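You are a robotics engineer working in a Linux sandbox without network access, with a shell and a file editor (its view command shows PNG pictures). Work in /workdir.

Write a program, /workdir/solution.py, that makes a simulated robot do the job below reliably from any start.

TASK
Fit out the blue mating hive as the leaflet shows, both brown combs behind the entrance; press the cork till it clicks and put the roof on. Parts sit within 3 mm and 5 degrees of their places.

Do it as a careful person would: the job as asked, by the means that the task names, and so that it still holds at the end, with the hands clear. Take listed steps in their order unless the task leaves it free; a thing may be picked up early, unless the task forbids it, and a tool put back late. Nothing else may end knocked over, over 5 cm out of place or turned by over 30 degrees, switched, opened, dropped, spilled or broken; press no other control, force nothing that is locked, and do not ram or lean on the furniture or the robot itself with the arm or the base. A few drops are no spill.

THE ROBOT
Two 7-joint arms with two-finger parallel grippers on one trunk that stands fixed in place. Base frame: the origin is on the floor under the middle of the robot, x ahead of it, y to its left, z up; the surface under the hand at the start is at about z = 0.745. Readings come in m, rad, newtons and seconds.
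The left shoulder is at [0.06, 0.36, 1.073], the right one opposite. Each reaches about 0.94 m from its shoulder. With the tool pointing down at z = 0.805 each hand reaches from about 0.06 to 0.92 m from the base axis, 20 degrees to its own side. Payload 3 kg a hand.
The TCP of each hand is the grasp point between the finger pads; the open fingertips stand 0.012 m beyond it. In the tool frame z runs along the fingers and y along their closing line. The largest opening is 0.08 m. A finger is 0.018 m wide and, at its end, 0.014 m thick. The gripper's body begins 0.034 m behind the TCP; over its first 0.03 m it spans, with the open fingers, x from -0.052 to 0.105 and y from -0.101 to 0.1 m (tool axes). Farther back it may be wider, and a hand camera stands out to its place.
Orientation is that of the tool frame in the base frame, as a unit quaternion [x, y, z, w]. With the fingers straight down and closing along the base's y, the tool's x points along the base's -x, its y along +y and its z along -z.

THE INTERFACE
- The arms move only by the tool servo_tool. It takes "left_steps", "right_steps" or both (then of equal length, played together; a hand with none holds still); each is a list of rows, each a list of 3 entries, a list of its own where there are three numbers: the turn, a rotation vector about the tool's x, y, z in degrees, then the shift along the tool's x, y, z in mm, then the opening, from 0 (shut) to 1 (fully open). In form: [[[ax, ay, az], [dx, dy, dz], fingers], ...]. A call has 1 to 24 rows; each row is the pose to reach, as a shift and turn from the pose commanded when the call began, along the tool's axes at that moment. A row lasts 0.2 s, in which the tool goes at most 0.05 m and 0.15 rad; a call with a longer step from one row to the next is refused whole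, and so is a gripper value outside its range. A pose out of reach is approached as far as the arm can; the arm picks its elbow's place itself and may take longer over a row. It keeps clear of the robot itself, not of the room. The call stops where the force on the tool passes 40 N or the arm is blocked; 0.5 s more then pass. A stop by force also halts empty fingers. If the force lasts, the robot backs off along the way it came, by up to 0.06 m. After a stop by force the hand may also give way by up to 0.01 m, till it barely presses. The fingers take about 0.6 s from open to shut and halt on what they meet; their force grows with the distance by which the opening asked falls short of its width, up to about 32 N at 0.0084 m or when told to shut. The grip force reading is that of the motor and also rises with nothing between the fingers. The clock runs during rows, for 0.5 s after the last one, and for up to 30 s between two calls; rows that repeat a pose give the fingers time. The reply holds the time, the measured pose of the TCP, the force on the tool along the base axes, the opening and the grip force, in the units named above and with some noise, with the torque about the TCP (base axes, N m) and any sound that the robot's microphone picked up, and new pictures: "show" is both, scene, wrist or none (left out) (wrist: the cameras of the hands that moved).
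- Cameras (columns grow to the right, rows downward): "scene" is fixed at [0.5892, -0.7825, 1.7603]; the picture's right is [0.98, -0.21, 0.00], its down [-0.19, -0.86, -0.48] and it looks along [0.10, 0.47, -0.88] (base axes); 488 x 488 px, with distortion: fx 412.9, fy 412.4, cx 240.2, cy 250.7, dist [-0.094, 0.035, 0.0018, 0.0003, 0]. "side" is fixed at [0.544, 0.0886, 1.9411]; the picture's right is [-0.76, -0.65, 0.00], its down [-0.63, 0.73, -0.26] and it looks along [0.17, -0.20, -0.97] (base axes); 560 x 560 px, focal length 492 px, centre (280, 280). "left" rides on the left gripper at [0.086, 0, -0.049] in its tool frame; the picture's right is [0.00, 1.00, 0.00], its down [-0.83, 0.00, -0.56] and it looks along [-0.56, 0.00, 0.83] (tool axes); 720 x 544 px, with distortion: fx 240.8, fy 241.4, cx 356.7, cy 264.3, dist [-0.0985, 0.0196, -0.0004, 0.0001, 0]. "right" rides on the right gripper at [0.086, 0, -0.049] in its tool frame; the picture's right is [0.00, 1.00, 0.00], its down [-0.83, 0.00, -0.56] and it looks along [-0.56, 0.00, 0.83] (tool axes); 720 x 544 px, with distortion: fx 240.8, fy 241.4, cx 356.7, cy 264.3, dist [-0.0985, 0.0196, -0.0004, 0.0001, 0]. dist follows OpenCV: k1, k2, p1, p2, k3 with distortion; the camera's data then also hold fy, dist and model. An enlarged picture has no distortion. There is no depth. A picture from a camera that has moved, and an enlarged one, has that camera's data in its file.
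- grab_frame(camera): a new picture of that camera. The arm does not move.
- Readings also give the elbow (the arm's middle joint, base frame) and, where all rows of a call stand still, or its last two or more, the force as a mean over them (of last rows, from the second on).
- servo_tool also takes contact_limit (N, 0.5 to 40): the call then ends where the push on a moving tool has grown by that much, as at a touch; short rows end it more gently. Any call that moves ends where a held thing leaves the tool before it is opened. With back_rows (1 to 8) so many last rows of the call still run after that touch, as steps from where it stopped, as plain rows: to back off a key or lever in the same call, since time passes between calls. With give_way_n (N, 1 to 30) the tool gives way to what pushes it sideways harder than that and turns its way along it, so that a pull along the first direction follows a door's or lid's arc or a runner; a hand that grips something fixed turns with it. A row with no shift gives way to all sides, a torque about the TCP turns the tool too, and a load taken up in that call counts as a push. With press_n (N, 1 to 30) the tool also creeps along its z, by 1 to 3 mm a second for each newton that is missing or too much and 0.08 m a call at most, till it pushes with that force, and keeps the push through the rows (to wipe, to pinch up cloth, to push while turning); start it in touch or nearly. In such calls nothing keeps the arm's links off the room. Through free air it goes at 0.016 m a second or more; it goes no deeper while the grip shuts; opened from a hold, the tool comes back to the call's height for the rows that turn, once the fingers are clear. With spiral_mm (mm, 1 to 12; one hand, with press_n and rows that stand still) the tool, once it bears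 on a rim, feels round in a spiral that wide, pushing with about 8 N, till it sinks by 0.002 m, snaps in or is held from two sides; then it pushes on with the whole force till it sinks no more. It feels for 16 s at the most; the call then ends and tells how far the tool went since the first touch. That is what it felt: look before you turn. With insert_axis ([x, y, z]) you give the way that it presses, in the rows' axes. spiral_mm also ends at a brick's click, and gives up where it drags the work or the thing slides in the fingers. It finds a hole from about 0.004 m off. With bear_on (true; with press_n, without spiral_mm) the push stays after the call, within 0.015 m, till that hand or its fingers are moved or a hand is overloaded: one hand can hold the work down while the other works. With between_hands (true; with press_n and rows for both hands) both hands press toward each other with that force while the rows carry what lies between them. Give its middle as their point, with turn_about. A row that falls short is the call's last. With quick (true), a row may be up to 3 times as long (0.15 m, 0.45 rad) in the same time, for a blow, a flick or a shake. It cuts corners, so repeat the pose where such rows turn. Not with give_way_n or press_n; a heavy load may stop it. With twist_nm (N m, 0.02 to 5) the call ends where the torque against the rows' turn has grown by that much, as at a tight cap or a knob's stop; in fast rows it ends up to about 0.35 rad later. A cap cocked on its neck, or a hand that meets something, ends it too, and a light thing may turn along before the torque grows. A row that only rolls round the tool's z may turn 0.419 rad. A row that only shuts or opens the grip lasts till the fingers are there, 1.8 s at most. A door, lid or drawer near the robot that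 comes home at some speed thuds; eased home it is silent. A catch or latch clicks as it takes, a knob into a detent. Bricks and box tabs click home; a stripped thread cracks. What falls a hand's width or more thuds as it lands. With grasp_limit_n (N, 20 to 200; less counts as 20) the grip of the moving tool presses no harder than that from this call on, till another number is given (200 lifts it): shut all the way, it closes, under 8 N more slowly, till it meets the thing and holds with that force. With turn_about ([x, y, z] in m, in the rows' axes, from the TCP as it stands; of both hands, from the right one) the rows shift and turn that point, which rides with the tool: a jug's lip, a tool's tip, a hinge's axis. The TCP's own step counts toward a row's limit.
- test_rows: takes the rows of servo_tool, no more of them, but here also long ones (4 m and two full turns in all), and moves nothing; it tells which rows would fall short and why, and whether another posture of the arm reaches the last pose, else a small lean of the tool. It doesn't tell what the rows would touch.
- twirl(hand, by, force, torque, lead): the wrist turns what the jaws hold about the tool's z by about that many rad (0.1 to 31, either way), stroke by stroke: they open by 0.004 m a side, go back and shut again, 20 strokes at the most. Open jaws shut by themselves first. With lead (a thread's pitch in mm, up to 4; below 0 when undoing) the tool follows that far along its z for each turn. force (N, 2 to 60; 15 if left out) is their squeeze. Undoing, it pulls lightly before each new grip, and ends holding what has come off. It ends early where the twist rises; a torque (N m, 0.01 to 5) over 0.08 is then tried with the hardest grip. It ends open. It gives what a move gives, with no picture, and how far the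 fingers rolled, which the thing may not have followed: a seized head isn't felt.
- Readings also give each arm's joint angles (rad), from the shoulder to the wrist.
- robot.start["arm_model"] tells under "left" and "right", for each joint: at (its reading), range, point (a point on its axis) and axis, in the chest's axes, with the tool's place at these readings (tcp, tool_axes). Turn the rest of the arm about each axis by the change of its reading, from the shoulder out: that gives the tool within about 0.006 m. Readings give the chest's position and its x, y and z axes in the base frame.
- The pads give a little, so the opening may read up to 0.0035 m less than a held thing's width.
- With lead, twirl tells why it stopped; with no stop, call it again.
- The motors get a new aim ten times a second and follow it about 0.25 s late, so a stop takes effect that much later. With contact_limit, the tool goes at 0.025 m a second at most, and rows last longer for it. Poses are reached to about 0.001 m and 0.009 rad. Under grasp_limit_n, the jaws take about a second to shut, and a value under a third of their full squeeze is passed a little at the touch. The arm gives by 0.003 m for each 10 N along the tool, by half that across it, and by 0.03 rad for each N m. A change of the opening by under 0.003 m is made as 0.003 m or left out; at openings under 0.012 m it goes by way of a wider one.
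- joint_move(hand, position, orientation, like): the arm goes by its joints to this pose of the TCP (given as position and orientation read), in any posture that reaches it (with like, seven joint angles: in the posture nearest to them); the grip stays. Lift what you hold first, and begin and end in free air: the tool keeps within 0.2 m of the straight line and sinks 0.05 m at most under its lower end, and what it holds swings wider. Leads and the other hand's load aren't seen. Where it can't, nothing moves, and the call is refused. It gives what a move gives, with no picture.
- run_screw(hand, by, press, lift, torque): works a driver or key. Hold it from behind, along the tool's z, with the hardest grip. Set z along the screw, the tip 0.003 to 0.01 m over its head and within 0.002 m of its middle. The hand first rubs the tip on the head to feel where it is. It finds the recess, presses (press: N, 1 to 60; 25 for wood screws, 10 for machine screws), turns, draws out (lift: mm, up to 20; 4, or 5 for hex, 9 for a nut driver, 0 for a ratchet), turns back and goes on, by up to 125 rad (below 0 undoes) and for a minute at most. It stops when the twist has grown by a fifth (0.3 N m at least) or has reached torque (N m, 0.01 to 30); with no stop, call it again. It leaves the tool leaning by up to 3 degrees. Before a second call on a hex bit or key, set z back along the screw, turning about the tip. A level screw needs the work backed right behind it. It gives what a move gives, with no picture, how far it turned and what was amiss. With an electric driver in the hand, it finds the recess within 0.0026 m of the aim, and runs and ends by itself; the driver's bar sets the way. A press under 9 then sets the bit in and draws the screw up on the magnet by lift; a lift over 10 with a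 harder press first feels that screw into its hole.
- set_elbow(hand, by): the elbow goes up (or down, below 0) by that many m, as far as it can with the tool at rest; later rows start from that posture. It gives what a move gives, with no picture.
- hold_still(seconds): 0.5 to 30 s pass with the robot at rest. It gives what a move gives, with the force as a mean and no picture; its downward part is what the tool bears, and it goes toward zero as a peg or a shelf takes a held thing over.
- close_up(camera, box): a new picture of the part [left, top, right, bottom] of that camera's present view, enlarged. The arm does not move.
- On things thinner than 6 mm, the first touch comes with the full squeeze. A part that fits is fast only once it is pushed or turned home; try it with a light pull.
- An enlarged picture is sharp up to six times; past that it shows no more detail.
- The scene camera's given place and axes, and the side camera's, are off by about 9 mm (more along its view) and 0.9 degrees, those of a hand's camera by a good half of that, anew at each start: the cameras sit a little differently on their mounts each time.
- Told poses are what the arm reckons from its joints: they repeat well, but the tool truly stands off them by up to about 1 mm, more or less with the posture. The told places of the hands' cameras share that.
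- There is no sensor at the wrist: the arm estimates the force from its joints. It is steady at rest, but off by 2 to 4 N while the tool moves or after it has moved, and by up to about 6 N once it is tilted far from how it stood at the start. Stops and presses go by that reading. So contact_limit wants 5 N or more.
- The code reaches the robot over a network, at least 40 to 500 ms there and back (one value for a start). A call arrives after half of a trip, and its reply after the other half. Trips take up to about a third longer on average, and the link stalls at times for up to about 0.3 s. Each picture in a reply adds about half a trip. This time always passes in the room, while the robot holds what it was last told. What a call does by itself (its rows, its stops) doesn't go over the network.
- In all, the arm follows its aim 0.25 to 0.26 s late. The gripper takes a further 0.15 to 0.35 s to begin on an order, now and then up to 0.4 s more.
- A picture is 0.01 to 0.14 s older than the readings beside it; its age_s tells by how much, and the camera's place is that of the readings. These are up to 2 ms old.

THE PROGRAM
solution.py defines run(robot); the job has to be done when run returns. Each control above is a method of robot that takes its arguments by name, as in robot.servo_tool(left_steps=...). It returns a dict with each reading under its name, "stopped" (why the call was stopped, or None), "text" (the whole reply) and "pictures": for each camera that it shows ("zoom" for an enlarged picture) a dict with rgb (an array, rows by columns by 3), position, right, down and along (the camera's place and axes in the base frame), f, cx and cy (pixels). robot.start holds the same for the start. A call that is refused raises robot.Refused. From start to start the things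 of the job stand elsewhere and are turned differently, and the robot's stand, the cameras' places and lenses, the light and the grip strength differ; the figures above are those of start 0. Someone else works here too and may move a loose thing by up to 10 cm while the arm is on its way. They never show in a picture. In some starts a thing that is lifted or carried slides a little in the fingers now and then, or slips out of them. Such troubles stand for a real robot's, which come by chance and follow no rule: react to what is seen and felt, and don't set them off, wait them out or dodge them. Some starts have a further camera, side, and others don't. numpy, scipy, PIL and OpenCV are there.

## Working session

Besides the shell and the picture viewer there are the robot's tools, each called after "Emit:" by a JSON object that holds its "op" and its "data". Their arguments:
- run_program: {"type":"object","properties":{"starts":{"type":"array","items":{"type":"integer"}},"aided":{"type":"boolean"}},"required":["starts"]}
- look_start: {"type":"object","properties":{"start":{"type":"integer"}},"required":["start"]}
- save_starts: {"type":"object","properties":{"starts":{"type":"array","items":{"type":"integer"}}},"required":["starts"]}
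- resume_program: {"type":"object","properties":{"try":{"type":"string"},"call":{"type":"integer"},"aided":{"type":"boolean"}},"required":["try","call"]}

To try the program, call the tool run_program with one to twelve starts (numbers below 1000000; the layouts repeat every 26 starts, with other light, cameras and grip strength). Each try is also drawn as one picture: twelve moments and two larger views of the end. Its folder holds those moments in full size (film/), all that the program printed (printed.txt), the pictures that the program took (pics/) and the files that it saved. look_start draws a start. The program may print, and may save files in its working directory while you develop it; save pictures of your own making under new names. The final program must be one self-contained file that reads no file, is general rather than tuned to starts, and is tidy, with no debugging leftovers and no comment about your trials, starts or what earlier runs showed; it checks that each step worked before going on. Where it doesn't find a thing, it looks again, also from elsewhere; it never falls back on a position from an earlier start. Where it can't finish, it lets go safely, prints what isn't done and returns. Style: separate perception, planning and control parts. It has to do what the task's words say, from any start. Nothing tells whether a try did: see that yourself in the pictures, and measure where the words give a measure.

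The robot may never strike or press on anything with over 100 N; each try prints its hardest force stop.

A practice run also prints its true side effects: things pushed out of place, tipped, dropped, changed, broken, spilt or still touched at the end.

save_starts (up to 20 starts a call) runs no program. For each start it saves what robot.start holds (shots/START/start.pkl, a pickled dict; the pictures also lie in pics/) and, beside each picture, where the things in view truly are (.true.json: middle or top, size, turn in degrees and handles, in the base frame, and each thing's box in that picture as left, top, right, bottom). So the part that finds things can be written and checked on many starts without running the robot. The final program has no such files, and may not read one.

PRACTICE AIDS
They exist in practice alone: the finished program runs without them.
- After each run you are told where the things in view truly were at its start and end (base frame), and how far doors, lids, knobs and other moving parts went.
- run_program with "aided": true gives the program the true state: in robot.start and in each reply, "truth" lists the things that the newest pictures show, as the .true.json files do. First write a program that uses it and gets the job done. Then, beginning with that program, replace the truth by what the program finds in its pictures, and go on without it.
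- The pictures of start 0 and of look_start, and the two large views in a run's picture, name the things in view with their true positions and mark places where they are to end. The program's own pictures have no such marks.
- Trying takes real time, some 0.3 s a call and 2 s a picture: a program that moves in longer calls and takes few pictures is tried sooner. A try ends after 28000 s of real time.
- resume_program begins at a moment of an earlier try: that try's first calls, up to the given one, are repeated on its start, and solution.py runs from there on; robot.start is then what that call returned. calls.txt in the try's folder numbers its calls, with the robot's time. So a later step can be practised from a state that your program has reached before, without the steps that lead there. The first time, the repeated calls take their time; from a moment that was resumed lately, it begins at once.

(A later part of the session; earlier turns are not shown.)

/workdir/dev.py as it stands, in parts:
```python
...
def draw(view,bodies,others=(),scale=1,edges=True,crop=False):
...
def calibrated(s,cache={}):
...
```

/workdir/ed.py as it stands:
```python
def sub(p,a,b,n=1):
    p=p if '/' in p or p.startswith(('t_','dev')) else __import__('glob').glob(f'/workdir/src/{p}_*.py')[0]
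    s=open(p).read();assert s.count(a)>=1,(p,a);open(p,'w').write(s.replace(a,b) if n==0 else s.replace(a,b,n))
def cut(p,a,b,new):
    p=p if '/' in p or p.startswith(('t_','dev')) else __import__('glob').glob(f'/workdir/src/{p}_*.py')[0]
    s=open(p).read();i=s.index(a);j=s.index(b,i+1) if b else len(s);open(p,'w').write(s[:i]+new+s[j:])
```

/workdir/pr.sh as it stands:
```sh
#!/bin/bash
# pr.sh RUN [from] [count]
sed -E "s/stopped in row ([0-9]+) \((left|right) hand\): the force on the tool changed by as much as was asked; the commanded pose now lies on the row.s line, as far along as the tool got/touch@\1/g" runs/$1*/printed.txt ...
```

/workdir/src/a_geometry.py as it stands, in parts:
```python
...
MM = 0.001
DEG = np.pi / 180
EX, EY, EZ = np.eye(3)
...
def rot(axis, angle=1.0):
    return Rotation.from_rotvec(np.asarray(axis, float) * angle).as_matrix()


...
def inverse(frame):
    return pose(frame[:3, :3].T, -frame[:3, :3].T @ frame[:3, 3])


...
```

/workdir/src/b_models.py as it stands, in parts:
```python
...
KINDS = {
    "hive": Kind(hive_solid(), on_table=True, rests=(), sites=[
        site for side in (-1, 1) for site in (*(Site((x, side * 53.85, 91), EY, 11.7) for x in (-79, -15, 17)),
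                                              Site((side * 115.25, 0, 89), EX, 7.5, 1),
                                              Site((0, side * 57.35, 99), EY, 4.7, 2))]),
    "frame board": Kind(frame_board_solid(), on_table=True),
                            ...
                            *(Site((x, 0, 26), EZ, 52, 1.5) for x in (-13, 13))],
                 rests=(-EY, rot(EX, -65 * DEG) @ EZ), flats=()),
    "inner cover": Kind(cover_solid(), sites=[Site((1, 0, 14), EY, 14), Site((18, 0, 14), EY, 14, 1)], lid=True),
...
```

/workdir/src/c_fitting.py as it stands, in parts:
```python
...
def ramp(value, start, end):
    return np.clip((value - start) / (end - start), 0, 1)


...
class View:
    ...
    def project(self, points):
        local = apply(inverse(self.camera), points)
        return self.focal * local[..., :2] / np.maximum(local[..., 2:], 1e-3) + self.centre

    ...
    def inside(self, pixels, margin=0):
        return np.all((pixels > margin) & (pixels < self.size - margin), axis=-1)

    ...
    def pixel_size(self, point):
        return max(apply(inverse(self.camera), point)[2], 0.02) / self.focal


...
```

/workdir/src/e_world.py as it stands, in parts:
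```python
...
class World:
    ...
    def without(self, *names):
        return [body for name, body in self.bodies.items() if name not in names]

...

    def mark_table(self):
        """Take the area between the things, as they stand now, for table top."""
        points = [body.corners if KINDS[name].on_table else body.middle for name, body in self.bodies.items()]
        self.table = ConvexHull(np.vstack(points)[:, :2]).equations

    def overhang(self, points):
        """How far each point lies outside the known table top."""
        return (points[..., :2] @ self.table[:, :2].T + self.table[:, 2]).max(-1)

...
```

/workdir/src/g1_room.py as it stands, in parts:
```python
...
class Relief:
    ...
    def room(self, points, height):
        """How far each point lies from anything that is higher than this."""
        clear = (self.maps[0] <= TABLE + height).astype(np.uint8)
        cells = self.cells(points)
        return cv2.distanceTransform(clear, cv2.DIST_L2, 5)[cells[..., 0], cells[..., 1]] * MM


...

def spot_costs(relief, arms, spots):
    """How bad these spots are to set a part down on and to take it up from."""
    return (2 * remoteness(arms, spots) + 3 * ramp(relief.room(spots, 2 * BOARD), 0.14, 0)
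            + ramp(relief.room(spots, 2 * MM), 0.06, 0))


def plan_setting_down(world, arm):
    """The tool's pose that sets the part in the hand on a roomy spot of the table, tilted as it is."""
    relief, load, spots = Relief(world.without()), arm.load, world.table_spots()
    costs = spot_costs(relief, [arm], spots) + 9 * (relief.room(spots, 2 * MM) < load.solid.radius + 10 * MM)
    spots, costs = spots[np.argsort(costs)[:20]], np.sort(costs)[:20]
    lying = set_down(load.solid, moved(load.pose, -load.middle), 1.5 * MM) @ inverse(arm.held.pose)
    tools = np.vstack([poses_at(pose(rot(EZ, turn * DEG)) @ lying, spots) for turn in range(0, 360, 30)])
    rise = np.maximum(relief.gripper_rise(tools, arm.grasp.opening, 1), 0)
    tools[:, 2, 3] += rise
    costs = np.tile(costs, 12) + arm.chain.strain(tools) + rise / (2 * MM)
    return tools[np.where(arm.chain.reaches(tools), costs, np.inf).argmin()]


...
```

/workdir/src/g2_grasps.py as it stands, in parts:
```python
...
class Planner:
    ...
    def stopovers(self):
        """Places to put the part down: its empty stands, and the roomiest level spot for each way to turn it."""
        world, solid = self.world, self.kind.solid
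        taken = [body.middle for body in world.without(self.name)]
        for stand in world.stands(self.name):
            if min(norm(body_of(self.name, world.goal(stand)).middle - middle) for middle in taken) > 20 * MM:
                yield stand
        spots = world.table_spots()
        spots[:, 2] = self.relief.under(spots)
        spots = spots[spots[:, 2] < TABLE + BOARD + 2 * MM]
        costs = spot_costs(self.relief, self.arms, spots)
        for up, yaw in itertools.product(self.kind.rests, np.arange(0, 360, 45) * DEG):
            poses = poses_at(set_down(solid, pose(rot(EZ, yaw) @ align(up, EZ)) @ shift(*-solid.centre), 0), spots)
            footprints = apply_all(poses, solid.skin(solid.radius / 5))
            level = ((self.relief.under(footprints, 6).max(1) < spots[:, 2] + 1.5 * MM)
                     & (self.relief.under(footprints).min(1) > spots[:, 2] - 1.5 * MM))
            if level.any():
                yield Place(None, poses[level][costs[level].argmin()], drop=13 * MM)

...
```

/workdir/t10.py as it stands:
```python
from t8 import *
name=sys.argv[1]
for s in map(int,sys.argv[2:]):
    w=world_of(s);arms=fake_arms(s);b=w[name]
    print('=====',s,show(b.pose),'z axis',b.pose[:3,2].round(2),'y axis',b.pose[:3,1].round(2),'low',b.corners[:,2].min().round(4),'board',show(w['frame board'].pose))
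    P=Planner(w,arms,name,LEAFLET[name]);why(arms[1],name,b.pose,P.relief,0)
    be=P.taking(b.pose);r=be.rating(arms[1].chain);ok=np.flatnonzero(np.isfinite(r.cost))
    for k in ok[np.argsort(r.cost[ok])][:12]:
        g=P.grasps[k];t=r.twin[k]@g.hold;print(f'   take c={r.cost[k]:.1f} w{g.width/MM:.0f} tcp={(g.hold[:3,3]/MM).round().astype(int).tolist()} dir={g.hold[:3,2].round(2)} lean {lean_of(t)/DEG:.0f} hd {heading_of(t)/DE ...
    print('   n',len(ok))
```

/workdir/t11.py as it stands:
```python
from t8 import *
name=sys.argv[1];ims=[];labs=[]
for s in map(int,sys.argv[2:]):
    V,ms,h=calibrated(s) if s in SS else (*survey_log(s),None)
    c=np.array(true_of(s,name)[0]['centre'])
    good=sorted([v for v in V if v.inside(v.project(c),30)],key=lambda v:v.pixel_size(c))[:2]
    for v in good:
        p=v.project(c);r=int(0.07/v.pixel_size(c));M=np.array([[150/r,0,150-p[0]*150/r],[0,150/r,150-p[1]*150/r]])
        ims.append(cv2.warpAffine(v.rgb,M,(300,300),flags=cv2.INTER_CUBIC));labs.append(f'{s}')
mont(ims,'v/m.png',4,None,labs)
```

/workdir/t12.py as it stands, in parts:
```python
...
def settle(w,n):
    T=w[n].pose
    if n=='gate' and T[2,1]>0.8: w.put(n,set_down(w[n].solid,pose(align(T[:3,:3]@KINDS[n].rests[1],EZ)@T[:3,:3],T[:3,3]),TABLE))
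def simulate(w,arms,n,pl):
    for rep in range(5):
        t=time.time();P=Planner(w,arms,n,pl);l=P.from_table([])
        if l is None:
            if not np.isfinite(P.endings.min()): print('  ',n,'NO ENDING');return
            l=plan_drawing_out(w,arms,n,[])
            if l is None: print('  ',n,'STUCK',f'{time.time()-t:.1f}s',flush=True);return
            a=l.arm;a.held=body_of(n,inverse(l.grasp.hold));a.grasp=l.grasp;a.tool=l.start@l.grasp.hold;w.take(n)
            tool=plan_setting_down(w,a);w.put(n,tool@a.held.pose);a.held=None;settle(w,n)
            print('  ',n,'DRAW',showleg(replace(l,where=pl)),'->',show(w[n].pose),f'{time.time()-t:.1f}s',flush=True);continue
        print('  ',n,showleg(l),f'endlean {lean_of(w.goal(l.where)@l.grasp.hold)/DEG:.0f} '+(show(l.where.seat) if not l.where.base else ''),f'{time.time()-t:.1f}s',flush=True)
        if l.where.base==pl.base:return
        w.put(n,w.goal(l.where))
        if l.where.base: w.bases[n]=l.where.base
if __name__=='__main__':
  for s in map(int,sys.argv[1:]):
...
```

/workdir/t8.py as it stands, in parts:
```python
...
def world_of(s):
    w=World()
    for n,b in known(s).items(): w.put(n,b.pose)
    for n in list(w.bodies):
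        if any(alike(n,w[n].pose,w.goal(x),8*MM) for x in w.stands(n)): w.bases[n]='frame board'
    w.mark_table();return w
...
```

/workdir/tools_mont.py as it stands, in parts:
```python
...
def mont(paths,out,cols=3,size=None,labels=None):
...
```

```bash
cd /workdir && ./pr.sh 018 18 220 175
```

```text
[24 150s] step =========== feeder [ 0.7  0.6 -0.2] [-1.1  0.2  0.8]
[24 150s] from_table -> r c=1.4 w=3 tcp=[24, 0, 78] lean=15 hd=47 to hive lean=15 hd=85
[26 175s] follow feeder True 0.66/358 [ 0.3 -0.7 -0.4] [-0.5 -0.1 -0.1]  true[-0.2 -0.7 -0.3] tilt 0/0
[28 181s] grip -> width 3.0 F [-0.8 -1.5 -0.1]
[31 199s]    reply stopped in row 5 (right hand): the held thing left the tool; the commanded pose is now the measured one heard: thud | stopped in row 5 (right hand): the hel
feeder: the right arm did not get there: stopped in row 5 (right hand): the held thing left the tool; the commanded pose is now the measured one
[35 210s] locate feeder 0.00    
[41 233s] locate feeder 0.67  [ 588. -572.  796.] yaw 45  true[-0.7 -0.8 -0.1] tilt 12/12
[41 233s] from_table -> r c=3.3 w=3 tcp=[24, 0, 78] lean=12 hd=-45 to hive lean=0 hd=85
[43 243s] follow feeder True 0.76/355 [ 0.4 -0.6 -0.3] [-0.2 -0.6  0.6]  true[-0.3 -1.2 -0.4] tilt 12/12
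[45 251s] grip -> width 3.0 F [-0.6 -1.4 -1.1]
[49 271s] follow hive True 0.84/1254 [ 0.2  0.8 -0.1] [ 0.  -0.1 -0. ]  true[-0.2 -0.9 -0.5] tilt 0/0
[51 280s] pin 0.72 [ 1.7 -0.9 -1.1] [-0.08 -0.13  0.02]
[51 280s] load feeder 0.65/584 [ 0.1  0.  -1.2] [-0.1 -0.2 -0. ]  true[ 0.1 -0.2 -0.3] tilt 1/0
[54 294s] insert -> True above seat [-0.6  0.6  1. ] [ 0.2  0.1 -0.1] F [ 1.9 -2.8 -3.3]
[57 300s] follow hive True 0.77/1535 [-0.1  0.2  0. ] [-0.  0. -0.]  true[-0.3 -0.7 -0.5] tilt 0/0
[57 300s] SEAT feeder 0.50/283 off 0.5mm 0.1deg [ 0.1 -0.5 -0. ] [ 0.  -0.   0.1]  true[ 0.4  0.2 -0.5] tilt 0/0
[57 300s] step =========== fondant [ 0.4  0.1 -0. ] [-0.   1.1  0.7]
[61 313s] locate fondant 0.81  [ 663. -457.  791.] yaw -80  true[-0.7 -0.3  0.8] tilt 180/0
[61 314s] from_table -> r c=8.5 w=36 tcp=[0, 1, 63] lean=15 hd=3 to feeder lean=15 hd=85
[63 321s] follow fondant True 0.69/266 [-0.2 -1.5 -0.7] [ 0.6  0.6 -0. ]  true[-2.5 -0.3  1.5] tilt 179/0
[65 330s] grip -> width 33.6 F [-1.8 -2.  -1.1]
[69 351s] follow hive True 0.86/1017 [ 0.2 -0.1 -0.3] [-0.  0.  0.]  true[-0.2 -0.8 -0.8] tilt 0/0
[70 353s] pin 0.75 [ 2.2 -1.4 -1.5] [-0.11 -0.15 -0.11]
[70 353s] load fondant 0.65/390 [-2.6  0.2  2.5] [-0.6 -0.8 -1. ]  true[-0.1  0.7  0.1] tilt 1/0
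[72 364s] insert -> True above seat [-0.6  0.8 38.8] [-0.2  0.3  0.1] F [ 0.4 -1.7 -2.3]
[75 371s] follow hive True 0.88/1254 [ 0.4 -0.1  0.2] [ 0.  0. -0.]  true[ 0.3  0.  -0.6] tilt 0/0
[75 372s] SEAT fondant 0.38/139 off 1.8mm 0.5deg [-1.5  1.  -0. ] [-0.   0.   0.5]  true[-0.   1.1 -1.5] tilt 0/0
[75 372s] share fondant 0.89
[75 372s] step =========== excluder [ 0.4  0.1 -0. ] [-0.2  1.2  0.8]
[75 372s] from_table -> r c=4.7 w=4 tcp=[0, 1, 81] lean=15 hd=3 to hive lean=15 hd=85
[77 377s] follow excluder True 0.72/152 [-0.7  0.  -0.2] [0.  0.4 0. ]  true[ 0.2 -0.4 -0.2] tilt 0/0
[79 383s] grip -> width 3.6 F [ 0.5 -1.6 -0.7]
[83 404s] follow hive True 0.75/1766 [-0.  -0.3  0.4] [ 0.  0. -0.]  true[ 0.2 -0.2 -0.2] tilt 0/0
[84 407s] pin 0.81 [ 2.4 -1.1 -1.4] [-0.14 -0.2  -0.13]
[84 407s] load excluder 0.73/333 [-2.  -0.7  0.1] [ 0.8 -0.1 -0.5]  true[-0.4  1.1 -0.4] tilt 1/1
[86 413s] follow hive True 0.84/1619 [ 0.   0.1 -0.2] [ 0.  0. -0.]  true[ 0.3 -0.1 -0.5] tilt 0/0
[87 415s] pin 0.73 [ 2.1 -0.8 -1.1] [-0.06 -0.17 -0.04]
[87 415s] load excluder 0.67/257 [ 0.9 -0.5 -0. ] [0.3 0.3 0.1]  true[-0.3  0.7 -0.4] tilt 1/0
[89 430s] insert -> True above seat [-0.9  0.4 18.2] [ 0.   0.2 -0.1] F [-1.5 -0.8 -0.6]
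[92 437s] follow hive True 0.77/1723 [ 0.7  0.1 -0. ] [ 0.  -0.1 -0. ]  true[-0.1 -0.1 -0.5] tilt 0/0
[92 437s] SEAT excluder 0.48/94 off 0.5mm 0.1deg [ 0.5  0.1 -0. ] [ 0.   0.  -0.1]  true[ 0.3  0.1 -0.3] tilt 0/0
[92 438s] share excluder 1.00
[92 438s] step =========== brown comb 1 [ 0.4  0.1 -0. ] [-0.3  1.1  0.9]
[92 438s] from_table -> r c=1.0 w=18 tcp=[0, 0, 73] lean=1 hd=3 to hive lean=0 hd=85
[94 443s] follow brown comb 1 True 0.79/179 [-0.3  1.6 -0.6] [-0.2  0.1  0. ]  true[ 0.1 -0.7 -0.7] tilt 0/0
[96 449s] grip -> width 17.6 F [ 0.1 -1.9  0. ]
[100 468s] follow hive True 0.82/1665 [-0.1 -0.1  0.1] [-0.1  0.  -0. ]  true[-0.2 -0.1 -0.3] tilt 0/0
[101 470s] pin 0.80 [ 2.3 -1.  -1.3] [-0.1  -0.21  0.  ]
[101 470s] load brown comb 1 0.65/610 [ 0.2  1.3 -0.3] [-1.2  0.5  0. ]  true[-0.  -0.1 -0.3] tilt 1/1
[103 480s] follow hive True 0.82/1353 [ 0.  -0.1  0.1] [ 0.  0. -0.]  true[-0.2 -0.2 -0.3] tilt 0/0
[104 481s] pin 0.69 [ 1.5 -1.2 -0.9] [-0.15 -0.14  0.12]
[104 481s] load brown comb 1 0.65/358 [ 0.5  0.1 -0.1] [-0.1 -0.   0. ]  true[-0.7 -0.2 -0.5] tilt 1/0
[106 490s] insert -> True above seat [-0.4  0.3 -0.2] [-0.  -0.  -0.3] F [ 0.1 -1.3 -1.1]
[109 495s] follow hive True 0.82/1987 [ 0.  -0.  -0.1] [-0.  0.  0.]  true[-0.2 -0.2 -0.3] tilt 0/0
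[109 496s] SEAT brown comb 1 0.83/94 off 0.5mm 0.3deg [0.1 0.5 0. ] [ 0.   0.  -0.3]  true[ 0.1 -0.6  0.5] tilt 0/0
[109 496s] step =========== brown comb 2 [ 0.4  0.1 -0. ] [-0.3  0.8  0.8]
[109 496s] from_table -> r c=3.4 w=18 tcp=[0, 0, 77] lean=1 hd=3 to hive lean=0 hd=85
[111 500s] follow brown comb 2 True 0.73/183 [-0.2  2.7 -1.2] [1.1 0.2 0.2]  true[ 1.  -0.4 -0.8] tilt 1/0
[113 505s] grip -> width 17.6 F [-0.5 -1.3 -0.3]
[117 523s] follow hive True 0.83/1709 [ 0.   0.1 -0.1] [ 0. -0.  0.]  true[-0.1 -0.2 -0.4] tilt 0/0
[118 525s] pin 0.77 [ 2.  -0.7 -0.9] [-0.06 -0.17  0.04]
[118 526s] load brown comb 2 0.60/644 [ 0.2  0.6 -0.2] [-0.5  0.2 -0.2]  true[-0.6  0.6 -0.3] tilt 1/0
[120 535s] follow hive True 0.84/1487 [-0.3  0.3  0.1] [-0.   0.1  0.1]  true[-0.4  0.2 -0.3] tilt 0/0
[121 537s] pin 0.67 [ 1.2 -0.9 -1.2] [-0.07 -0.07  0.08]
[121 537s] load brown comb 2 0.65/397 [ 0.4 -0.  -0.2] [0.  0.1 0.1]  true[-0.8 -0.3  0.4] tilt 1/0
[123 542s] insert -> True above seat [-0.6  1.3 14.7] [0.2 0.  0. ] F [-0.1 -1.7 -1.1]
[126 547s] follow hive True 0.78/2125 [ 0.3 -0.2 -0.2] [-0.1 -0.  -0. ]  true[-0.1 -0.  -0.5] tilt 0/0
[126 547s] SEAT brown comb 2 0.73/105 off 0.8mm 0.0deg [ 0.4 -0.7  0. ] [-0.  0. -0.]  true[-0.2 -1.   0.4] tilt 0/0
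[126 547s] step =========== yellow frame 1 [ 0.4  0.1 -0. ] [-0.3  0.8  0.8]
[126 547s] from_table -> r c=4.4 w=18 tcp=[0, 0, 80] lean=0 hd=3 to hive lean=0 hd=85
[128 552s] follow yellow frame 1 True 0.71/185 [-0.   1.3 -0.7] [ 0.2  0.1 -0.1]  true[ 0.3 -1.1 -0.5] tilt 0/0
[130 557s] grip -> width 17.2 F [-0.4 -3.  -2.3]
[135 577s] follow hive True 0.83/1355 [-0.1 -0.4  0.2] [ 0. -0. -0.]  true[-0.2 -0.4 -0.4] tilt 0/0
[137 583s] pin 0.85 [ 2.2 -0.9 -1.2] [-0.   -0.26  0.03]
[137 583s] load yellow frame 1 0.69/608 [ 1.6 -0.1 -1.1] [ 0.1  0.6 -0.3]  true[-0.3 -1.  -0.5] tilt 1/1
[139 589s] follow hive True 0.72/1198 [-0.2  0.5  0.2] [ 0.  0. -0.]  true[-0.3  0.1 -0.2] tilt 0/0
[140 591s] pin 0.70 [ 1.6 -2.5 -1.1] [-0.16 -0.2   0.19]
[140 592s] load yellow frame 1 0.51/358 [-0.6  0.1  1. ] [-0.   0.  -0.2]  true[-0.7  0.8 -1.2] tilt 1/0
[142 599s] insert -> True above seat [ 0.1  0.8 17.3] [-0.1 -0.1 -0.2] F [ 0.6 -2.  -1.6]
[145 604s] follow hive True 0.80/1616 [ 0.4 -0.2 -0.2] [-0. -0.  0.]  true[ 0.  -0.1 -0.4] tilt 0/0
[145 604s] SEAT yellow frame 1 0.22/94 off 0.3mm 0.1deg [0.  0.3 0. ] [ 0.   0.  -0.1]  true[ 0.4 -0.5  0.3] tilt 0/0
[145 604s] share yellow frame 1 0.99
[145 604s] step =========== yellow frame 2 [ 0.7 -0.2 -0.3] [-0.4  0.7  0.9]
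[145 604s] from_table -> r c=3.7 w=18 tcp=[0, -1, 77] lean=15 hd=3 to hive lean=15 hd=85
[147 609s] follow yellow frame 2 True 0.79/233 [ 0.   2.6 -1.5] [ 0.4 -0.  -0.1]  true[ 1.6 -1.  -1. ] tilt 1/0
[149 614s] grip -> width 17.4 F [ 0.1 -2.3 -1.9]
[153 631s] follow hive True 0.81/1582 [-0.3 -0.2  0.1] [0.  0.1 0. ]  true[-0.2 -0.3 -0.3] tilt 0/0
[154 633s] pin 0.80 [ 2.  -1.  -1.2] [-0.   -0.22  0.04]
[154 633s] load yellow frame 2 0.67/616 [ 1.3  0.3 -1.9] [-0.2  0.6  0. ]  true[-0.7 -0.2  0.2] tilt 1/0
[156 640s] follow hive True 0.65/874 [-0.1  0.   0. ] [ 0.  -0.  -0.1]  true[-0.3 -0.2 -0.3] tilt 0/0
[157 642s] pin 0.73 [ 2.2 -2.3 -0.9] [-0.13 -0.27  0.17]
[157 642s] load yellow frame 2 0.62/370 [-0.2  0.1  0.5] [-0.1 -0.5  0. ]  true[-0.  -0.2 -0.3] tilt 2/0
[159 647s] insert -> True above seat [ 0.5 -1.7 16.9] [-0.4  0.3  0.1] F [ 0.1 -1.5 -2.4]
[162 652s] follow hive True 0.72/1810 [ 0.1  0.2 -0. ] [0.  0.  0.1]  true[-0.2 -0.1 -0.3] tilt 0/0
[162 652s] SEAT yellow frame 2 0.44/91 off 0.5mm 0.4deg [0.1 0.5 0. ] [0.  0.  0.4]  true[ 0.1 -1.1  0.7] tilt 0/0
[162 652s] share yellow frame 2 0.99
[162 652s] step =========== yellow frame 3 [ 0.7 -0.2 -0.3] [-0.4  0.9  0.9]
[162 653s] from_table -> r c=4.0 w=18 tcp=[0, -1, 77] lean=15 hd=3 to hive lean=15 hd=85
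[164 657s] follow yellow frame 3 True 0.80/234 [ 0.   2.3 -1.4] [ 0.3  0.1 -0.1]  true[ 0.9 -1.1 -1. ] tilt 1/0
[166 662s] grip -> width 17.4 F [ 0.4 -2.5 -2.4]
[170 678s] follow hive True 0.74/1448 [-0.  -0.3  0.2] [-0.   0.1  0. ]  true[-0.1 -0.3 -0.1] tilt 0/0
[171 680s] pin 0.78 [ 1.8 -0.5 -1. ] [ 0.01 -0.2  -0.03]
[171 680s] load yellow frame 3 0.67/616 [ 2.3 -0.1  3.6] [-0.   0.2 -0. ]  true[ 0.2 -0.3 -0.1] tilt 1/0
[173 688s] follow hive True 0.69/790 [-0.  -0.  -0.2] [-0.  -0.1 -0. ]  true[-0.3 -0.3 -0.3] tilt 0/0
[174 689s] pin 0.70 [ 1.6 -1.2 -0.7] [-0.   -0.2   0.09]
[174 691s] load yellow frame 3 0.50/390 [ 0.2  0.  -0.1] [-0. -0. -0.]  true[-0.3 -0.5 -0. ] tilt 1/0
[176 701s] insert -> True above seat [ 1.3 -0.  11.4] [0.2 0.1 0.2] F [-0.4 -2.3 -1.4]
[179 708s] follow hive True 0.67/1591 [-0.1  0.  -0.1] [ 0.  0. -0.]  true[-0.3 -0.3 -0.4] tilt 0/0
[179 709s] SEAT yellow frame 3 0.19/91 off 0.8mm 0.6deg [ 0.2 -0.8 -0. ] [0.  0.  0.6]  true[-0.2 -1.4  0.7] tilt 0/0
[179 709s] share yellow frame 3 0.99
[179 709s] step =========== gate [ 0.7 -0.2 -0.3] [-0.3  1.   0.9]
[183 723s] locate gate 0.67  [ 627. -411.  762.] yaw -102  true[-0.7 -0.1 -0.3] tilt 63/64
[183 724s] from_table -> r c=23.1 w=40 tcp=[0, 7, 46] lean=3 hd=168 to None lean=5 hd=90
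[185 732s] follow gate True 0.93/136 [ 0.1 -0.2  0.3] [ 0.1 -0.6  0. ]  true[-1.1  0.1 -0.4] tilt 63/64
[188 745s] grip -> width 39.2 F [-0.4 -2.   1.2]
[193 768s] load gate 0.82/152 [ 0.1  0.2 -0.2] [0.5 2.  0.6]  true[ 0.6 -0.3 -0.1] tilt 67/66
[195 778s] load gate 0.79/158 [ 0.3  0.  -0.4] [0.1 0.4 0.1]  true[-0.3 -0.   0.5] tilt 65/64
[197 784s] insert -> True above seat [-0.8  0.7 -0.5] [0.1 0.1 0.3] F [ 0.8 -1.6 -0.7]
[204 804s] locate gate 0.81  [630.  59. 749.] yaw -180  true[-0.1 -1.2 -0.6] tilt 63/64
[204 806s] from_table -> r c=13.3 w=40 tcp=[0, 1, 43] lean=33 hd=90 to frame board lean=30 hd=3
[207 819s] follow gate True 0.75/229 [-0.4  0.4  1.5] [ 1.5 -0.3 -0.1]  true[ 0.5 -0.  -0.2] tilt 64/64
[208 823s]    reply None right hand out of reach, approached as far as the arm can: row 8 (row 8: joint 2, 5 at its end (1 is at the shoulder); short by 0.006 m and 0.0 rad) F
gate: the right hand touched something on its way down
[210 827s]    reply None right hand out of reach, approached as far as the arm can: row 3 (row 3: joint 5 at its end (1 is at the shoulder); short by 0.041 m and 0.0 rad) F [ 
[210 827s] unwind right [ 0.59  1.59  2.1   0.42 -2.5   2.22 -0.8 ]
[211 831s] unwind -> [-0.49  0.19  0.06  1.72 -0.01  1.24 -0.43]
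[215 843s] locate gate 0.82  [630.  59. 749.] yaw -180  true[-0.2 -1.4 -0.6] tilt 63/64
[215 844s] from_table -> r c=14.9 w=40 tcp=[0, 3, 32] lean=33 hd=90 to frame board lean=30 hd=3
[218 856s] follow gate True 0.64/229 [-0.6 -1.5  1.5] [-1.4 -0.3  0. ]  true[ 0.5  0.5 -0.6] tilt 62/64
[221 868s] grip -> width 40.0 F [ 1.5 -3.  -0.4]
[225 887s] follow frame board True 0.71/824 [ 0.1 -1.   0.4] [-0.4  0.4  0. ]  true[-1.8 -1.   0.3] tilt 1/0
[227 898s] pin 0.62 [ 1.   1.7 -1.2] [ 0.07 -0.24 -0.1 ]
[227 898s] load gate 0.64/302 [ 0.3 -0.  -0.5] [-0.1  0.6 -0.2]  true[-0.7 -0.2  0.6] tilt 1/3
[229 908s] follow frame board True 0.65/553 [ 1.3  2.9 -0. ] [ 0.2 -0.4 -0.3]  true[ 1.  -1.8  0.3] tilt 0/0
[230 910s] pin 0.59 [ 3.1 -0.3 -0.9] [-0.11 -0.22  0.22]
[230 911s] load gate 0.47/289 [ 0.6  0.  -0.5] [0.1 2.5 0.2]  true[-0.2 -1.   0.7] tilt 3/2
[232 921s]    reply touch@7 touch@7 F [-0.7 -2.2 -1.9] z 805.0
[233 924s] insert -> False above seat [-0.1 -1.2 20.3] [-0.   0.1 -0.2] F [-0.5 -2.5 -2.6]
[235 929s] follow frame board True 0.62/575 [-0.3  0.2  0.1] [ 0.   0.1 -0. ]  true[ 1.1 -1.6  0.4] tilt 0/0
[236 931s] pin 0.54 [ 2.9 -0.6 -0.4] [-0.14 -0.15  0.08]
[236 931s] load gate 0.64/286 [-1.1  0.2  0.4] [ 0.1 -0.2  0.1]  true[ 0.9 -0.2  0.7] tilt 2/0
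[238 942s] insert -> True above seat [-0.3 -0.1  0.4] [ 0.4 -0.2  0.2] F [-1.2 -1.3 -3.1]
[241 949s] follow frame board True 0.53/491 [-0.1  0.2 -1. ] [-0.1 -0.2  0.4]  true[ 1.3 -1.3 -0.7] tilt 0/0
[241 950s] SEAT gate 0.91/218 off 1.0mm 4.7deg [0.8 2.6 0.7] [ 4.7 -0.   0.3]  true[-0.  -0.7  0.5] tilt 5/5
[245 963s] follow frame board True 0.58/1179 [-0.2 -1.9  1. ] [-0.1  0.  -0.1]  true[-0.4 -1.2  0.3] tilt 0/0
[245 963s] SEAT gate 0.77/837 off 1.9mm 3.8deg [ 0.5  0.2 -0.5] [3.7 0.1 0.4]  true[ 0.3 -0.7  0.6] tilt 4/5
[245 964s] from_table -> r c=4.0 w=16 tcp=[0, -12, 50] lean=4 hd=-177 to hive lean=0 hd=85
[247 973s] follow gate True 0.88/348 [ 0.6  1.4 -0.3] [ 1.3 -0.3  0.1]  true[-0.6 -0.2  0.2] tilt 5/5
[249 981s] grip -> width 15.4 F [-1.4 -2.6 -1.2]
[254 1008s] follow hive True 0.70/1187 [0.2 0.5 0.1] [0.1 0.  0. ]  true[-0.1  0.1 -0.3] tilt 0/0
[256 1017s] pin 0.84 [ 2.   0.  -1.4] [ 0.11 -0.25  0.06]
[256 1017s] load gate 0.63/378 [-0.2  0.3  0.1] [-0.2  0.1 -0.4]  true[-0.4 -0.5 -0.1] tilt 1/1
[258 1026s] follow hive True 0.67/803 [-0.4  0.3  0.3] [0.2 0.1 0.1]  true[-0.4  0.3  0. ] tilt 0/0
[259 1028s] pin 0.79 [ 0.8  0.  -1.3] [ 0.04 -0.09 -0.08]
[259 1028s] load gate 0.77/267 [ 0.4 -0.3 -0.5] [ 0.3 -0.4  0.3]  true[-0.3  0.2  0.2] tilt 1/0
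[261 1040s] insert -> True above seat [-0.  -0.8 10.5] [-0.2  0.1 -0.1] F [ 0.1 -1.9 -0.8]
[264 1049s] follow hive True 0.70/727 [ 0.6  0.5 -0.8] [-0.1 -0.3 -0.3]  true[-0.1 -0.1 -0.7] tilt 0/0
[264 1049s] SEAT gate 0.77/333 off 1.7mm 0.1deg [-0.3 -1.6  0. ] [ 0.  -0.   0.1]  true[-0.4 -0.2 -1. ] tilt 0/2
[264 1049s] step =========== inner cover [ 2.1 -0.6 -1.4] [-0.4  0.7  0.7]
[264 1049s] from_table -> r c=2.3 w=14 tcp=[-3, 0, 21] lean=30 hd=64 to hive lean=30 hd=-5
[268 1060s] follow hive True 0.66/3068 [-0.2 -1.   0.4] [-0.1  0.2  0.1]  true[-0.1 -1.  -0.2] tilt 0/0
[269 1063s] unwind left [ 1.13 -0.34 -0.43  2.68  0.96  0.01 -1.16]
[270 1066s] unwind -> [-0.43  0.19 -0.01  1.72  0.01  1.24 -0.44]
[272 1070s] follow inner cover True 0.86/459 [1.  0.  0.2] [-0.2  0.  -0.1]  true[ 0.6 -0.5 -0.7] tilt 0/0
[275 1084s] grip -> width 13.6 F [-2.7 -3.2  0.4]
[281 1113s] pin 0.83 [ 0.3 -0.7 -0.4] [ 0.04 -0.03  0.07]
[281 1114s] load inner cover 0.66/661 [0.4 0.  0.9] [ 0.1  0.7 -0.1]  true[-0.3 -0.4 -0.7] tilt 1/1
[283 1122s] insert -> True above seat [ 0.8 -0.5  0.4] [-0.2 -0.  -0.1] F [ 0.3 -2.9 -0.8]
[286 1129s] follow hive True 0.51/158 [ 0.2 -0.1  0.4] [ 0.   0.1 -0. ]  true[ 0.1 -1.1  0.2] tilt 0/0
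[286 1130s] SEAT inner cover 0.68/390 off 1.1mm 0.2deg [-1.1 -0.  -0. ] [0.  0.  0.2]  true[-0.9 -0.5  0.7] tilt 0/0
[286 1130s] step =========== cell holder [-0.3  0.4  0.4] [0.3 0.5 0. ]
[286 1132s] from_table -> r c=0.3 w=13 tcp=[0, 0, 46] lean=1 hd=45 to inner cover lean=0 hd=60
[288 1139s] follow cell holder True 0.45/570 [-1.2  1.2  1.4] [3.6 1.6 0. ]  true[-0.3 -0.1  3.1] tilt 4/0
[290 1146s] grip -> width 12.8 F [ 0.5 -3.6 -1.3]
[294 1158s] follow hive True 0.88/145 [-0.  0. -0.] [ 0.  -0.1 -0. ]  true[-0.  -1.2  0.2] tilt 0/0
[295 1160s] pin 0.75 [ 0.7 -0.6 -0.4] [-0.01 -0.05  0.05]
[295 1160s] load cell holder 0.63/723 [0.6 0.4 2.5] [-0.7  3.7  0.1]  true[ 0.5 -0.   0.2] tilt 4/3
[297 1169s] insert -> True above seat [-0.2 -0.1  0.3] [ 0.1 -0.2 -0.3] F [ 0.7 -2.8 -1.1]
[300 1174s] follow hive True 0.90/93 [-0.   0.1 -0.4] [-0.1  0.1  0.1]  true[ 0.1 -1.  -0.2] tilt 0/0
[300 1175s] SEAT cell holder 0.74/554 off 0.7mm 0.0deg [ 0.1  0.6 -0. ] [-0.   0.   0.7]  true[-0.2 -0.8  0.8] tilt 0/0
[300 1175s] step =========== cork [-0.3  0.4  0.4] [-0.2  0.6  0.6]
[300 1175s] from_table -> r c=1.8 w=30 tcp=[0, 2, 27] lean=15 hd=30 to inner cover lean=15 hd=15
[302 1180s] follow cork True 0.94/541 [-0.5 -0.8 -0.1] [0.2 0.1 1.2]  true[-0.3 -0.3 -0.3] tilt 1/0
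[304 1186s] grip -> width 28.8 F [ 0.9 -1.1 -1.1]
[308 1199s] follow hive True 0.72/75 [-0.  -0.3  0.2] [0. 0. 0.]  true[ 0.  -1.3 -0. ] tilt 0/0
[309 1201s] pin 0.81 [ 0.7 -0.  -0.5] [ 0.03 -0.05 -0.01]
[309 1201s] load cork 0.87/673 [-0.1 -0.   0.2] [-0.3  1.5  0. ]  true[-0.1 -0.9  0.5] tilt 2/1
[311 1210s] insert -> True above seat [-1.  -0.4  0.3] [ 0.2 -0.  -0.3] F [ 0.2 -3.2 -1.2]
[314 1217s] follow hive True 0.92/180 [-1.3 -0.7  0.5] [-0.  -0.1 -0.1]  true[-1.5 -1.8  0.5] tilt 0/0
[314 1217s] SEAT cork 0.91/516 off 0.3mm 0.1deg [-0.2 -0.1  0.1] [-0.1 -0.   0.7]  true[-0.6 -1.3  0.2] tilt 0/0
[316 1222s] follow hive True 0.88/378 [ 1.   1.2 -0.5] [0.2 0.  0.1]  true[-0.3 -0.9 -0. ] tilt 0/0
[318 1229s]    reply touch@9 touch@9 F [-0.4 -2.2 -1.8] z 879.2
[319 1236s]    reply None heard: snap F [-6.  -5.1 18.9] z 877.7
[321 1241s] press -> [False, True]
[321 1241s] step =========== roof [-0.3  0.4  0.4] [-0.   0.9  0.4]
[321 1241s] from_table -> l c=7.4 w=16 tcp=[22, 0, 60] lean=30 hd=93 to hive lean=30 hd=175
[326 1255s] follow hive True 0.70/1738 [-0.  -0.9  0.1] [-0.1  0.1  0.1]  true[-0.3 -1.8  0. ] tilt 0/0
[328 1260s] follow roof True 0.89/298 [ 0.3 -0.3 -1. ] [-0.6 -0.4  0.2]  true[-0.3 -0.7 -1.1] tilt 0/0
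[330 1268s] grip -> width 16.0 F [-1.6  1.2  0.2]
[337 1312s] pin 0.76 [-0.9 -0.1 -0.7] [0.13 0.14 0.02]
[337 1312s] load roof 0.81/782 [ 0.3 -0.  -0.3] [-0.3  0.3 -0. ]  true[ 0.2 -1.2 -1.1] tilt 1/0
[339 1323s] insert -> True above seat [-0.6 -0.9  0.6] [ 0.4  0.2 -0.1] F [ 0.1 -0.6 -3.3]
[342 1330s] follow hive True 0.00/0 [ 0.  -0.  -0.1] [-0.  -0.1  0. ]  true[-0.3 -1.7  0. ] tilt 0/0
[342 1331s] SEAT roof 0.91/298 off 0.1mm 0.0deg [ 0.1 -0.1 -0. ] [0. 0. 0.]  true[-0.3 -1.1 -0.5] tilt 0/0
The hive is fitted out.
[345 1342s] end
```

View /workdir/runs/018_start9/film.png

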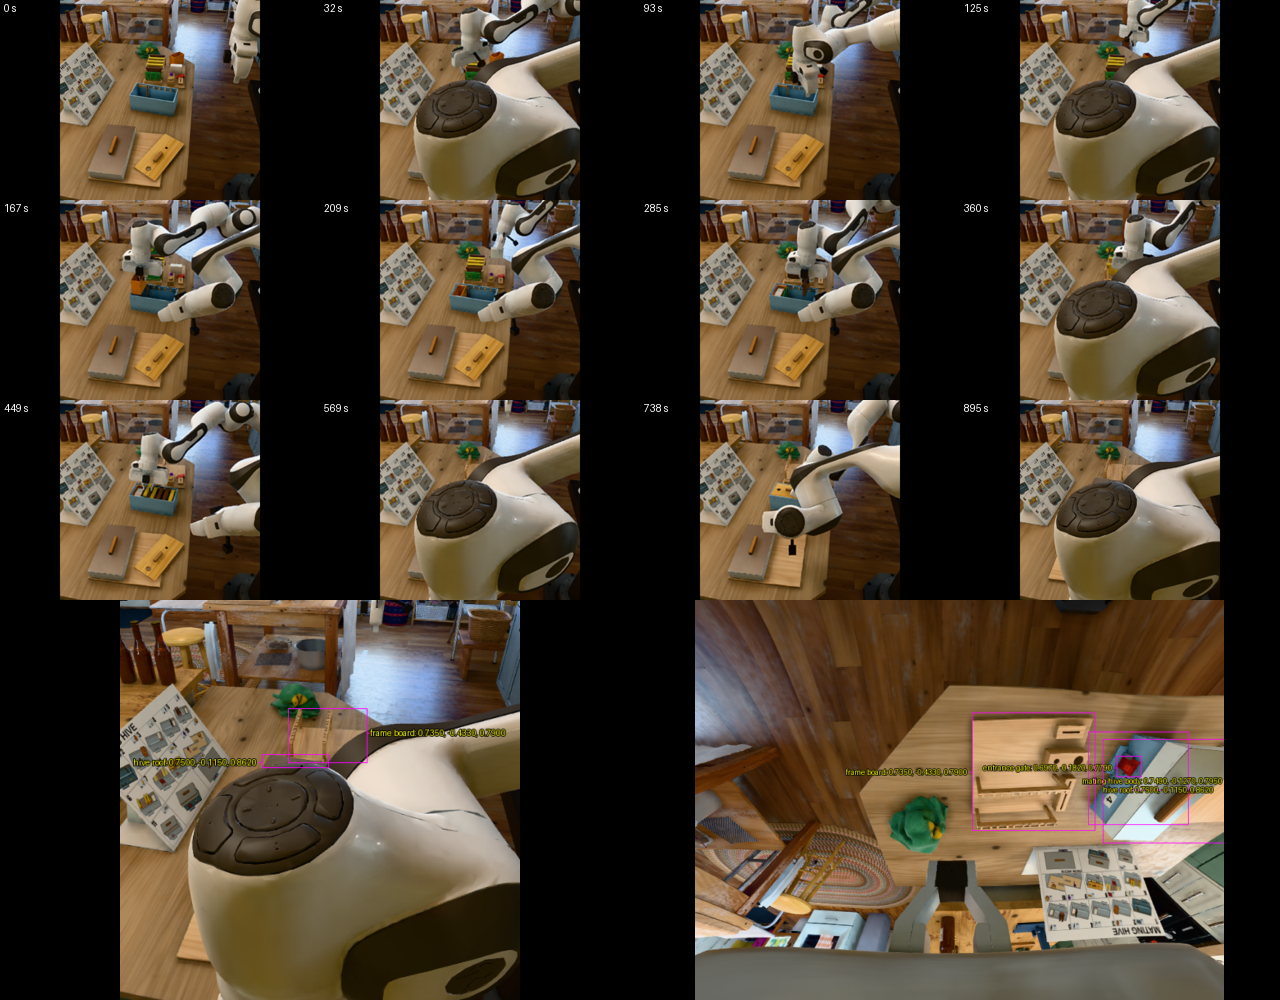

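```bash
cd /workdir && python3 - <<'E'
from ed import *
sub('b','rests=(-EY, rot(EX, -65 * DEG) @ EZ), flats=())','rests=(-EY, EY, rot(EX, -65 * DEG) @ EZ), flats=())')
cut('e','    def mark_table','    def overhang','''    def mark_table(self):
        """Take the area between the large things, as they stand now, for table top."""
        points = [body.corners if KINDS[name].on_table else body.middle
                  for name, body in self.bodies.items() if KINDS[name].on_table or KINDS[name].lid]
        self.table = ConvexHull(np.vstack(points)[:, :2]).equations

''')
sub('g1','''def spot_costs(relief, arms, spots):''','''def spot_costs(world, relief, arms, spots):''')
sub('g1','''+ ramp(relief.room(spots, 2 * MM), 0.06, 0))''','''+ ramp(relief.room(spots, 2 * MM), 0.06, 0) + 2 * ramp(world.overhang(spots), -0.06, 0))''')
sub('g1','spot_costs(relief, [arm], spots)','spot_costs(world, relief, [arm], spots)')
sub('g2','spot_costs(self.relief, self.arms, spots)','spot_costs(world, self.relief, self.arms, spots)')
sub('t12.py',"if l.where.base: w.bases[n]=l.where.base","if l.where.base: w.bases[n]=l.where.base\n        else: w.bases.pop(n,None);settle(w,n)")
E
(python3 t12.py 2 > v/a.txt 2>&1 &) ; python3 t11.py 'cell holder' 1 7 8 11; python3 t10.py 'cell holder' 7 8; sleep 20; cat v/a.txt
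```

```text
===== 7 [ 766.6 -462.   755.7] yaw 79.53 tilt 69.66 z axis [-0.14 -0.93  0.35] y axis [-0.99  0.16  0.03] low 0.7534 board [ 772.7 -506.3  745. ] yaw -87.51 tilt 0.02
cell holder right 880 span 0.714
     w13 tcp=[0, -6, 47] lean 35 hd 98 finger 64.9 palm 67.0 ik True True
     w13 tcp=[0, -6, 47] lean 35 hd 98 finger 65.2 palm 67.0 ik True True
     w13 tcp=[0, 6, 47] lean 35 hd 98 finger 64.9 palm 67.0 ik True True
   n 0
===== 8 [ 759.6 -417.   764.2] yaw 139.82 tilt 73.82 z axis [ 0.69 -0.67  0.28] y axis [-0.68 -0.73 -0.06] low 0.7612 board [ 777.4 -444.8  745.1] yaw -90.96 tilt 0.03
cell holder right 772 span 0.702
     w24 tcp=[0, -8, 34] lean 14 hd -40 finger 70.1 palm 54.1 ik True True
     w24 tcp=[0, -8, 34] lean 14 hd 140 finger 70.1 palm 54.1 ik True True
     w24 tcp=[0, 8, 34] lean 14 hd -40 finger 70.1 palm 54.1 ik True True
   n 0
== 2 [ 675. -150.  745.] yaw -6.72 tilt 0.00
   feeder r c=0.0 w=3 tcp=[24, 0, 78] lean=0 hd=-1 -> hive endlean 0  0.9s
   fondant r c=6.3 w=36 tcp=[0, 0, 63] lean=3 hd=-1 -> feeder endlean 0  0.7s
   gate DRAW r c=0.1 w=54 tcp=[-3, 2, 26] lean=0 hd=-1 -> hive -> [ 649.9 -290.1  764.1] yaw 108.98 tilt 88.90 3.7s
   gate DRAW r c=0.1 w=54 tcp=[-3, 2, 26] lean=0 hd=59 -> hive -> [ 649.9 -290.1  764.1] yaw 108.98 tilt 88.90 2.9s
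   gate DRAW r c=0.1 w=54 tcp=[-3, 2, 26] lean=0 hd=59 -> hive -> [ 649.9 -290.1  764.1] yaw 108.98 tilt 88.90 3.0s
   gate DRAW r c=0.1 w=54 tcp=[-3, 2, 26] lean=0 hd=59 -> hive -> [ 649.9 -290.1  764.1] yaw 108.98 tilt 88.90 2.9s
   gate DRAW r c=0.1 w=54 tcp=[-3, 2, 26] lean=0 hd=59 -> hive -> [ 649.9 -290.1  764.1] yaw 108.98 tilt 88.90 2.9s
   cell holder r c=0.3 w=13 tcp=[0, 0, 46] lean=2 hd=15 -> inner cover endlean 0  2.5sTraceback (most recent call last):
  File "<stdin>", line 14, in <module>
  File "/workdir/ed.py", line 2, in sub
    p=p if '/' in p or p.startswith(('t_','dev')) else __import__('glob').glob(f'/workdir/src/{p}_*.py')[0]
                                                       ~~~~~~~~~~~~~~~~~~~~~~~~~~~~~~~~~~~~~~~~~~~~~~~~~^^^
IndexError: list index out of range
Traceback (most recent call last):
  File "/workdir/t11.py", line 4, in <module>
    V,ms,h=calibrated(s) if s in SS else (*survey_log(s),None)
                                           ~~~~~~~~~~^^^
  File "/workdir/dev.py", line 43, in survey_log
    log=pickle.load(open(glob.glob(f'runs/00[89]_start{s}/log.pkl')[0],'rb'));ms={h:Mount((4*MM,4*MM,8*MM),.6*DEG) for h in('left','right')};V=[]
                         ~~~~~~~~~~~~~~~~~~~~~~~~~~~~~~~~~~~~~~~~~~^^^
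IndexError: list index out of range
```

View /workdir/v/m.png

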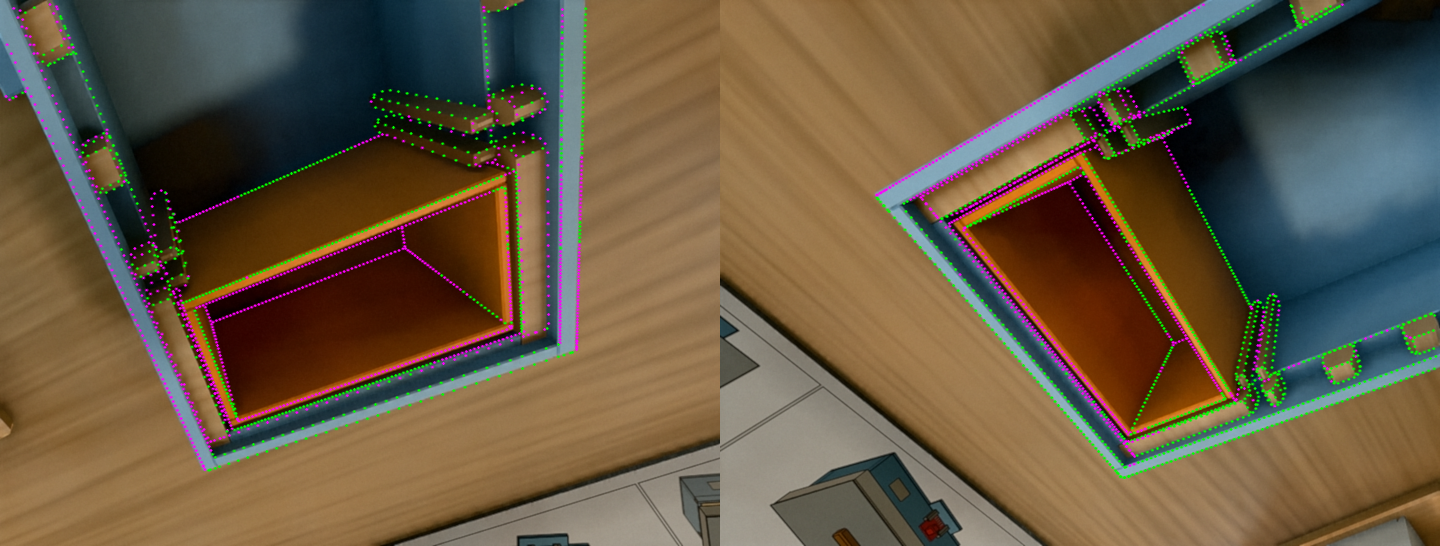

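```bash
cd /workdir && python3 - <<'E'
from ed import *
sub('/workdir/t12.py',"if l.where.base: w.bases[n]=l.where.base","if l.where.base: w.bases[n]=l.where.base\n        else: w.bases.pop(n,None);settle(w,n)")
E
cat > t15.py <<'E'
from t8 import *
ims=[];labs=[]
for a in sys.argv[1:]:
    s,name=a.split(':');s=int(s)
    V,ms,h=calibrated(s);w=world_of(s);c=w[name].middle
    good=sorted([v for v in V if v.inside(v.project(c),30)],key=lambda v:v.pixel_size(c))[:3]
    for v in good:
        im=draw(v,[w[name],w['frame board']],w.without(name,'frame board'),3)
        p=v.project(c)*3;r=int(0.08/v.pixel_size(c))*3;M=np.array([[200/r,0,200-p[0]*200/r],[0,200/r,200-p[1]*200/r]])
        ims.append(cv2.warpAffine(im,M,(400,400),flags=cv2.INTER_CUBIC));labs.append(a)
    B=inverse(w['frame board'].pose)@w[name].pose;print(a,'in board',(B[:3,3]*1000).round(),'z',B[:3,2].round(2),'x',B[:3,0].round(2),'y',B[:3,1].round(2))
mont(ims,'v/m.png',3,None,labs)
E
python3 t15.py '7:cell holder' '8:cell holder' 2:gate; python3 t10.py gate 2
```

```text
7:cell holder in board [-44.  -4.  11.] z [ 0.92 -0.18  0.35] x [-0.33  0.1   0.94] y [-0.2  -0.98  0.03]
8:cell holder in board [-28. -18.  19.] z [0.66 0.7  0.28] x [-0.14 -0.25  0.96] y [ 0.74 -0.67 -0.06]
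2:gate in board [-158. -174.   16.] z [ 1.   -0.09  0.02] x [0.04 0.57 0.82] y [-0.09 -0.82  0.57]
===== 2 [ 556.1 -368.8  761.4] yaw 48.98 tilt 88.90 z axis [-0.11 -0.99  0.02] y axis [-0.82  0.1   0.57] low 0.7438 board [ 726.5 -530.1  745. ] yaw -91.18 tilt 0.01
gate right 228 span 0.496
     w52 tcp=[20, 4, 26] lean 5 hd -6 finger -21.9 palm -49.0 ik True True
     w52 tcp=[19, 6, 26] lean 10 hd -6 finger -21.3 palm -62.5 ik True True
     w52 tcp=[19, 6, 26] lean 10 hd 174 finger -21.3 palm -61.7 ik True True
   take c=0.8 w52 tcp=[14, 1, 26] dir=[-0.87 -0.5   0.  ] lean 5 hd -6
   take c=0.8 w52 tcp=[14, 1, 26] dir=[-0.71 -0.71  0.  ] lean 10 hd -6
   take c=0.9 w52 tcp=[17, 3, 26] dir=[-0.87 -0.5   0.  ] lean 5 hd -6
   take c=1.0 w52 tcp=[17, 4, 26] dir=[-0.71 -0.71  0.  ] lean 10 hd -6
   take c=1.0 w52 tcp=[14, 0, 26] dir=[-0.97 -0.26  0.  ] lean 20 hd -7
   take c=1.1 w52 tcp=[20, 4, 26] dir=[-0.87 -0.5   0.  ] lean 5 hd -6
   take c=1.2 w52 tcp=[18, 1, 26] dir=[-0.97 -0.26  0.  ] lean 20 hd -7
   take c=1.2 w52 tcp=[19, 6, 26] dir=[-0.71 -0.71  0.  ] lean 10 hd -6
   take c=1.2 w52 tcp=[14, 1, 26] dir=[-0.5  -0.87  0.  ] lean 25 hd -6
   take c=1.4 w52 tcp=[16, 4, 26] dir=[-0.5  -0.87  0.  ] lean 25 hd -6
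   take c=1.4 w52 tcp=[21, 2, 26] dir=[-0.97 -0.26  0.  ] lean 20 hd -7
   take c=1.6 w52 tcp=[17, 7, 26] dir=[-0.5  -0.87  0.  ] lean 25 hd -6
   n 26
```

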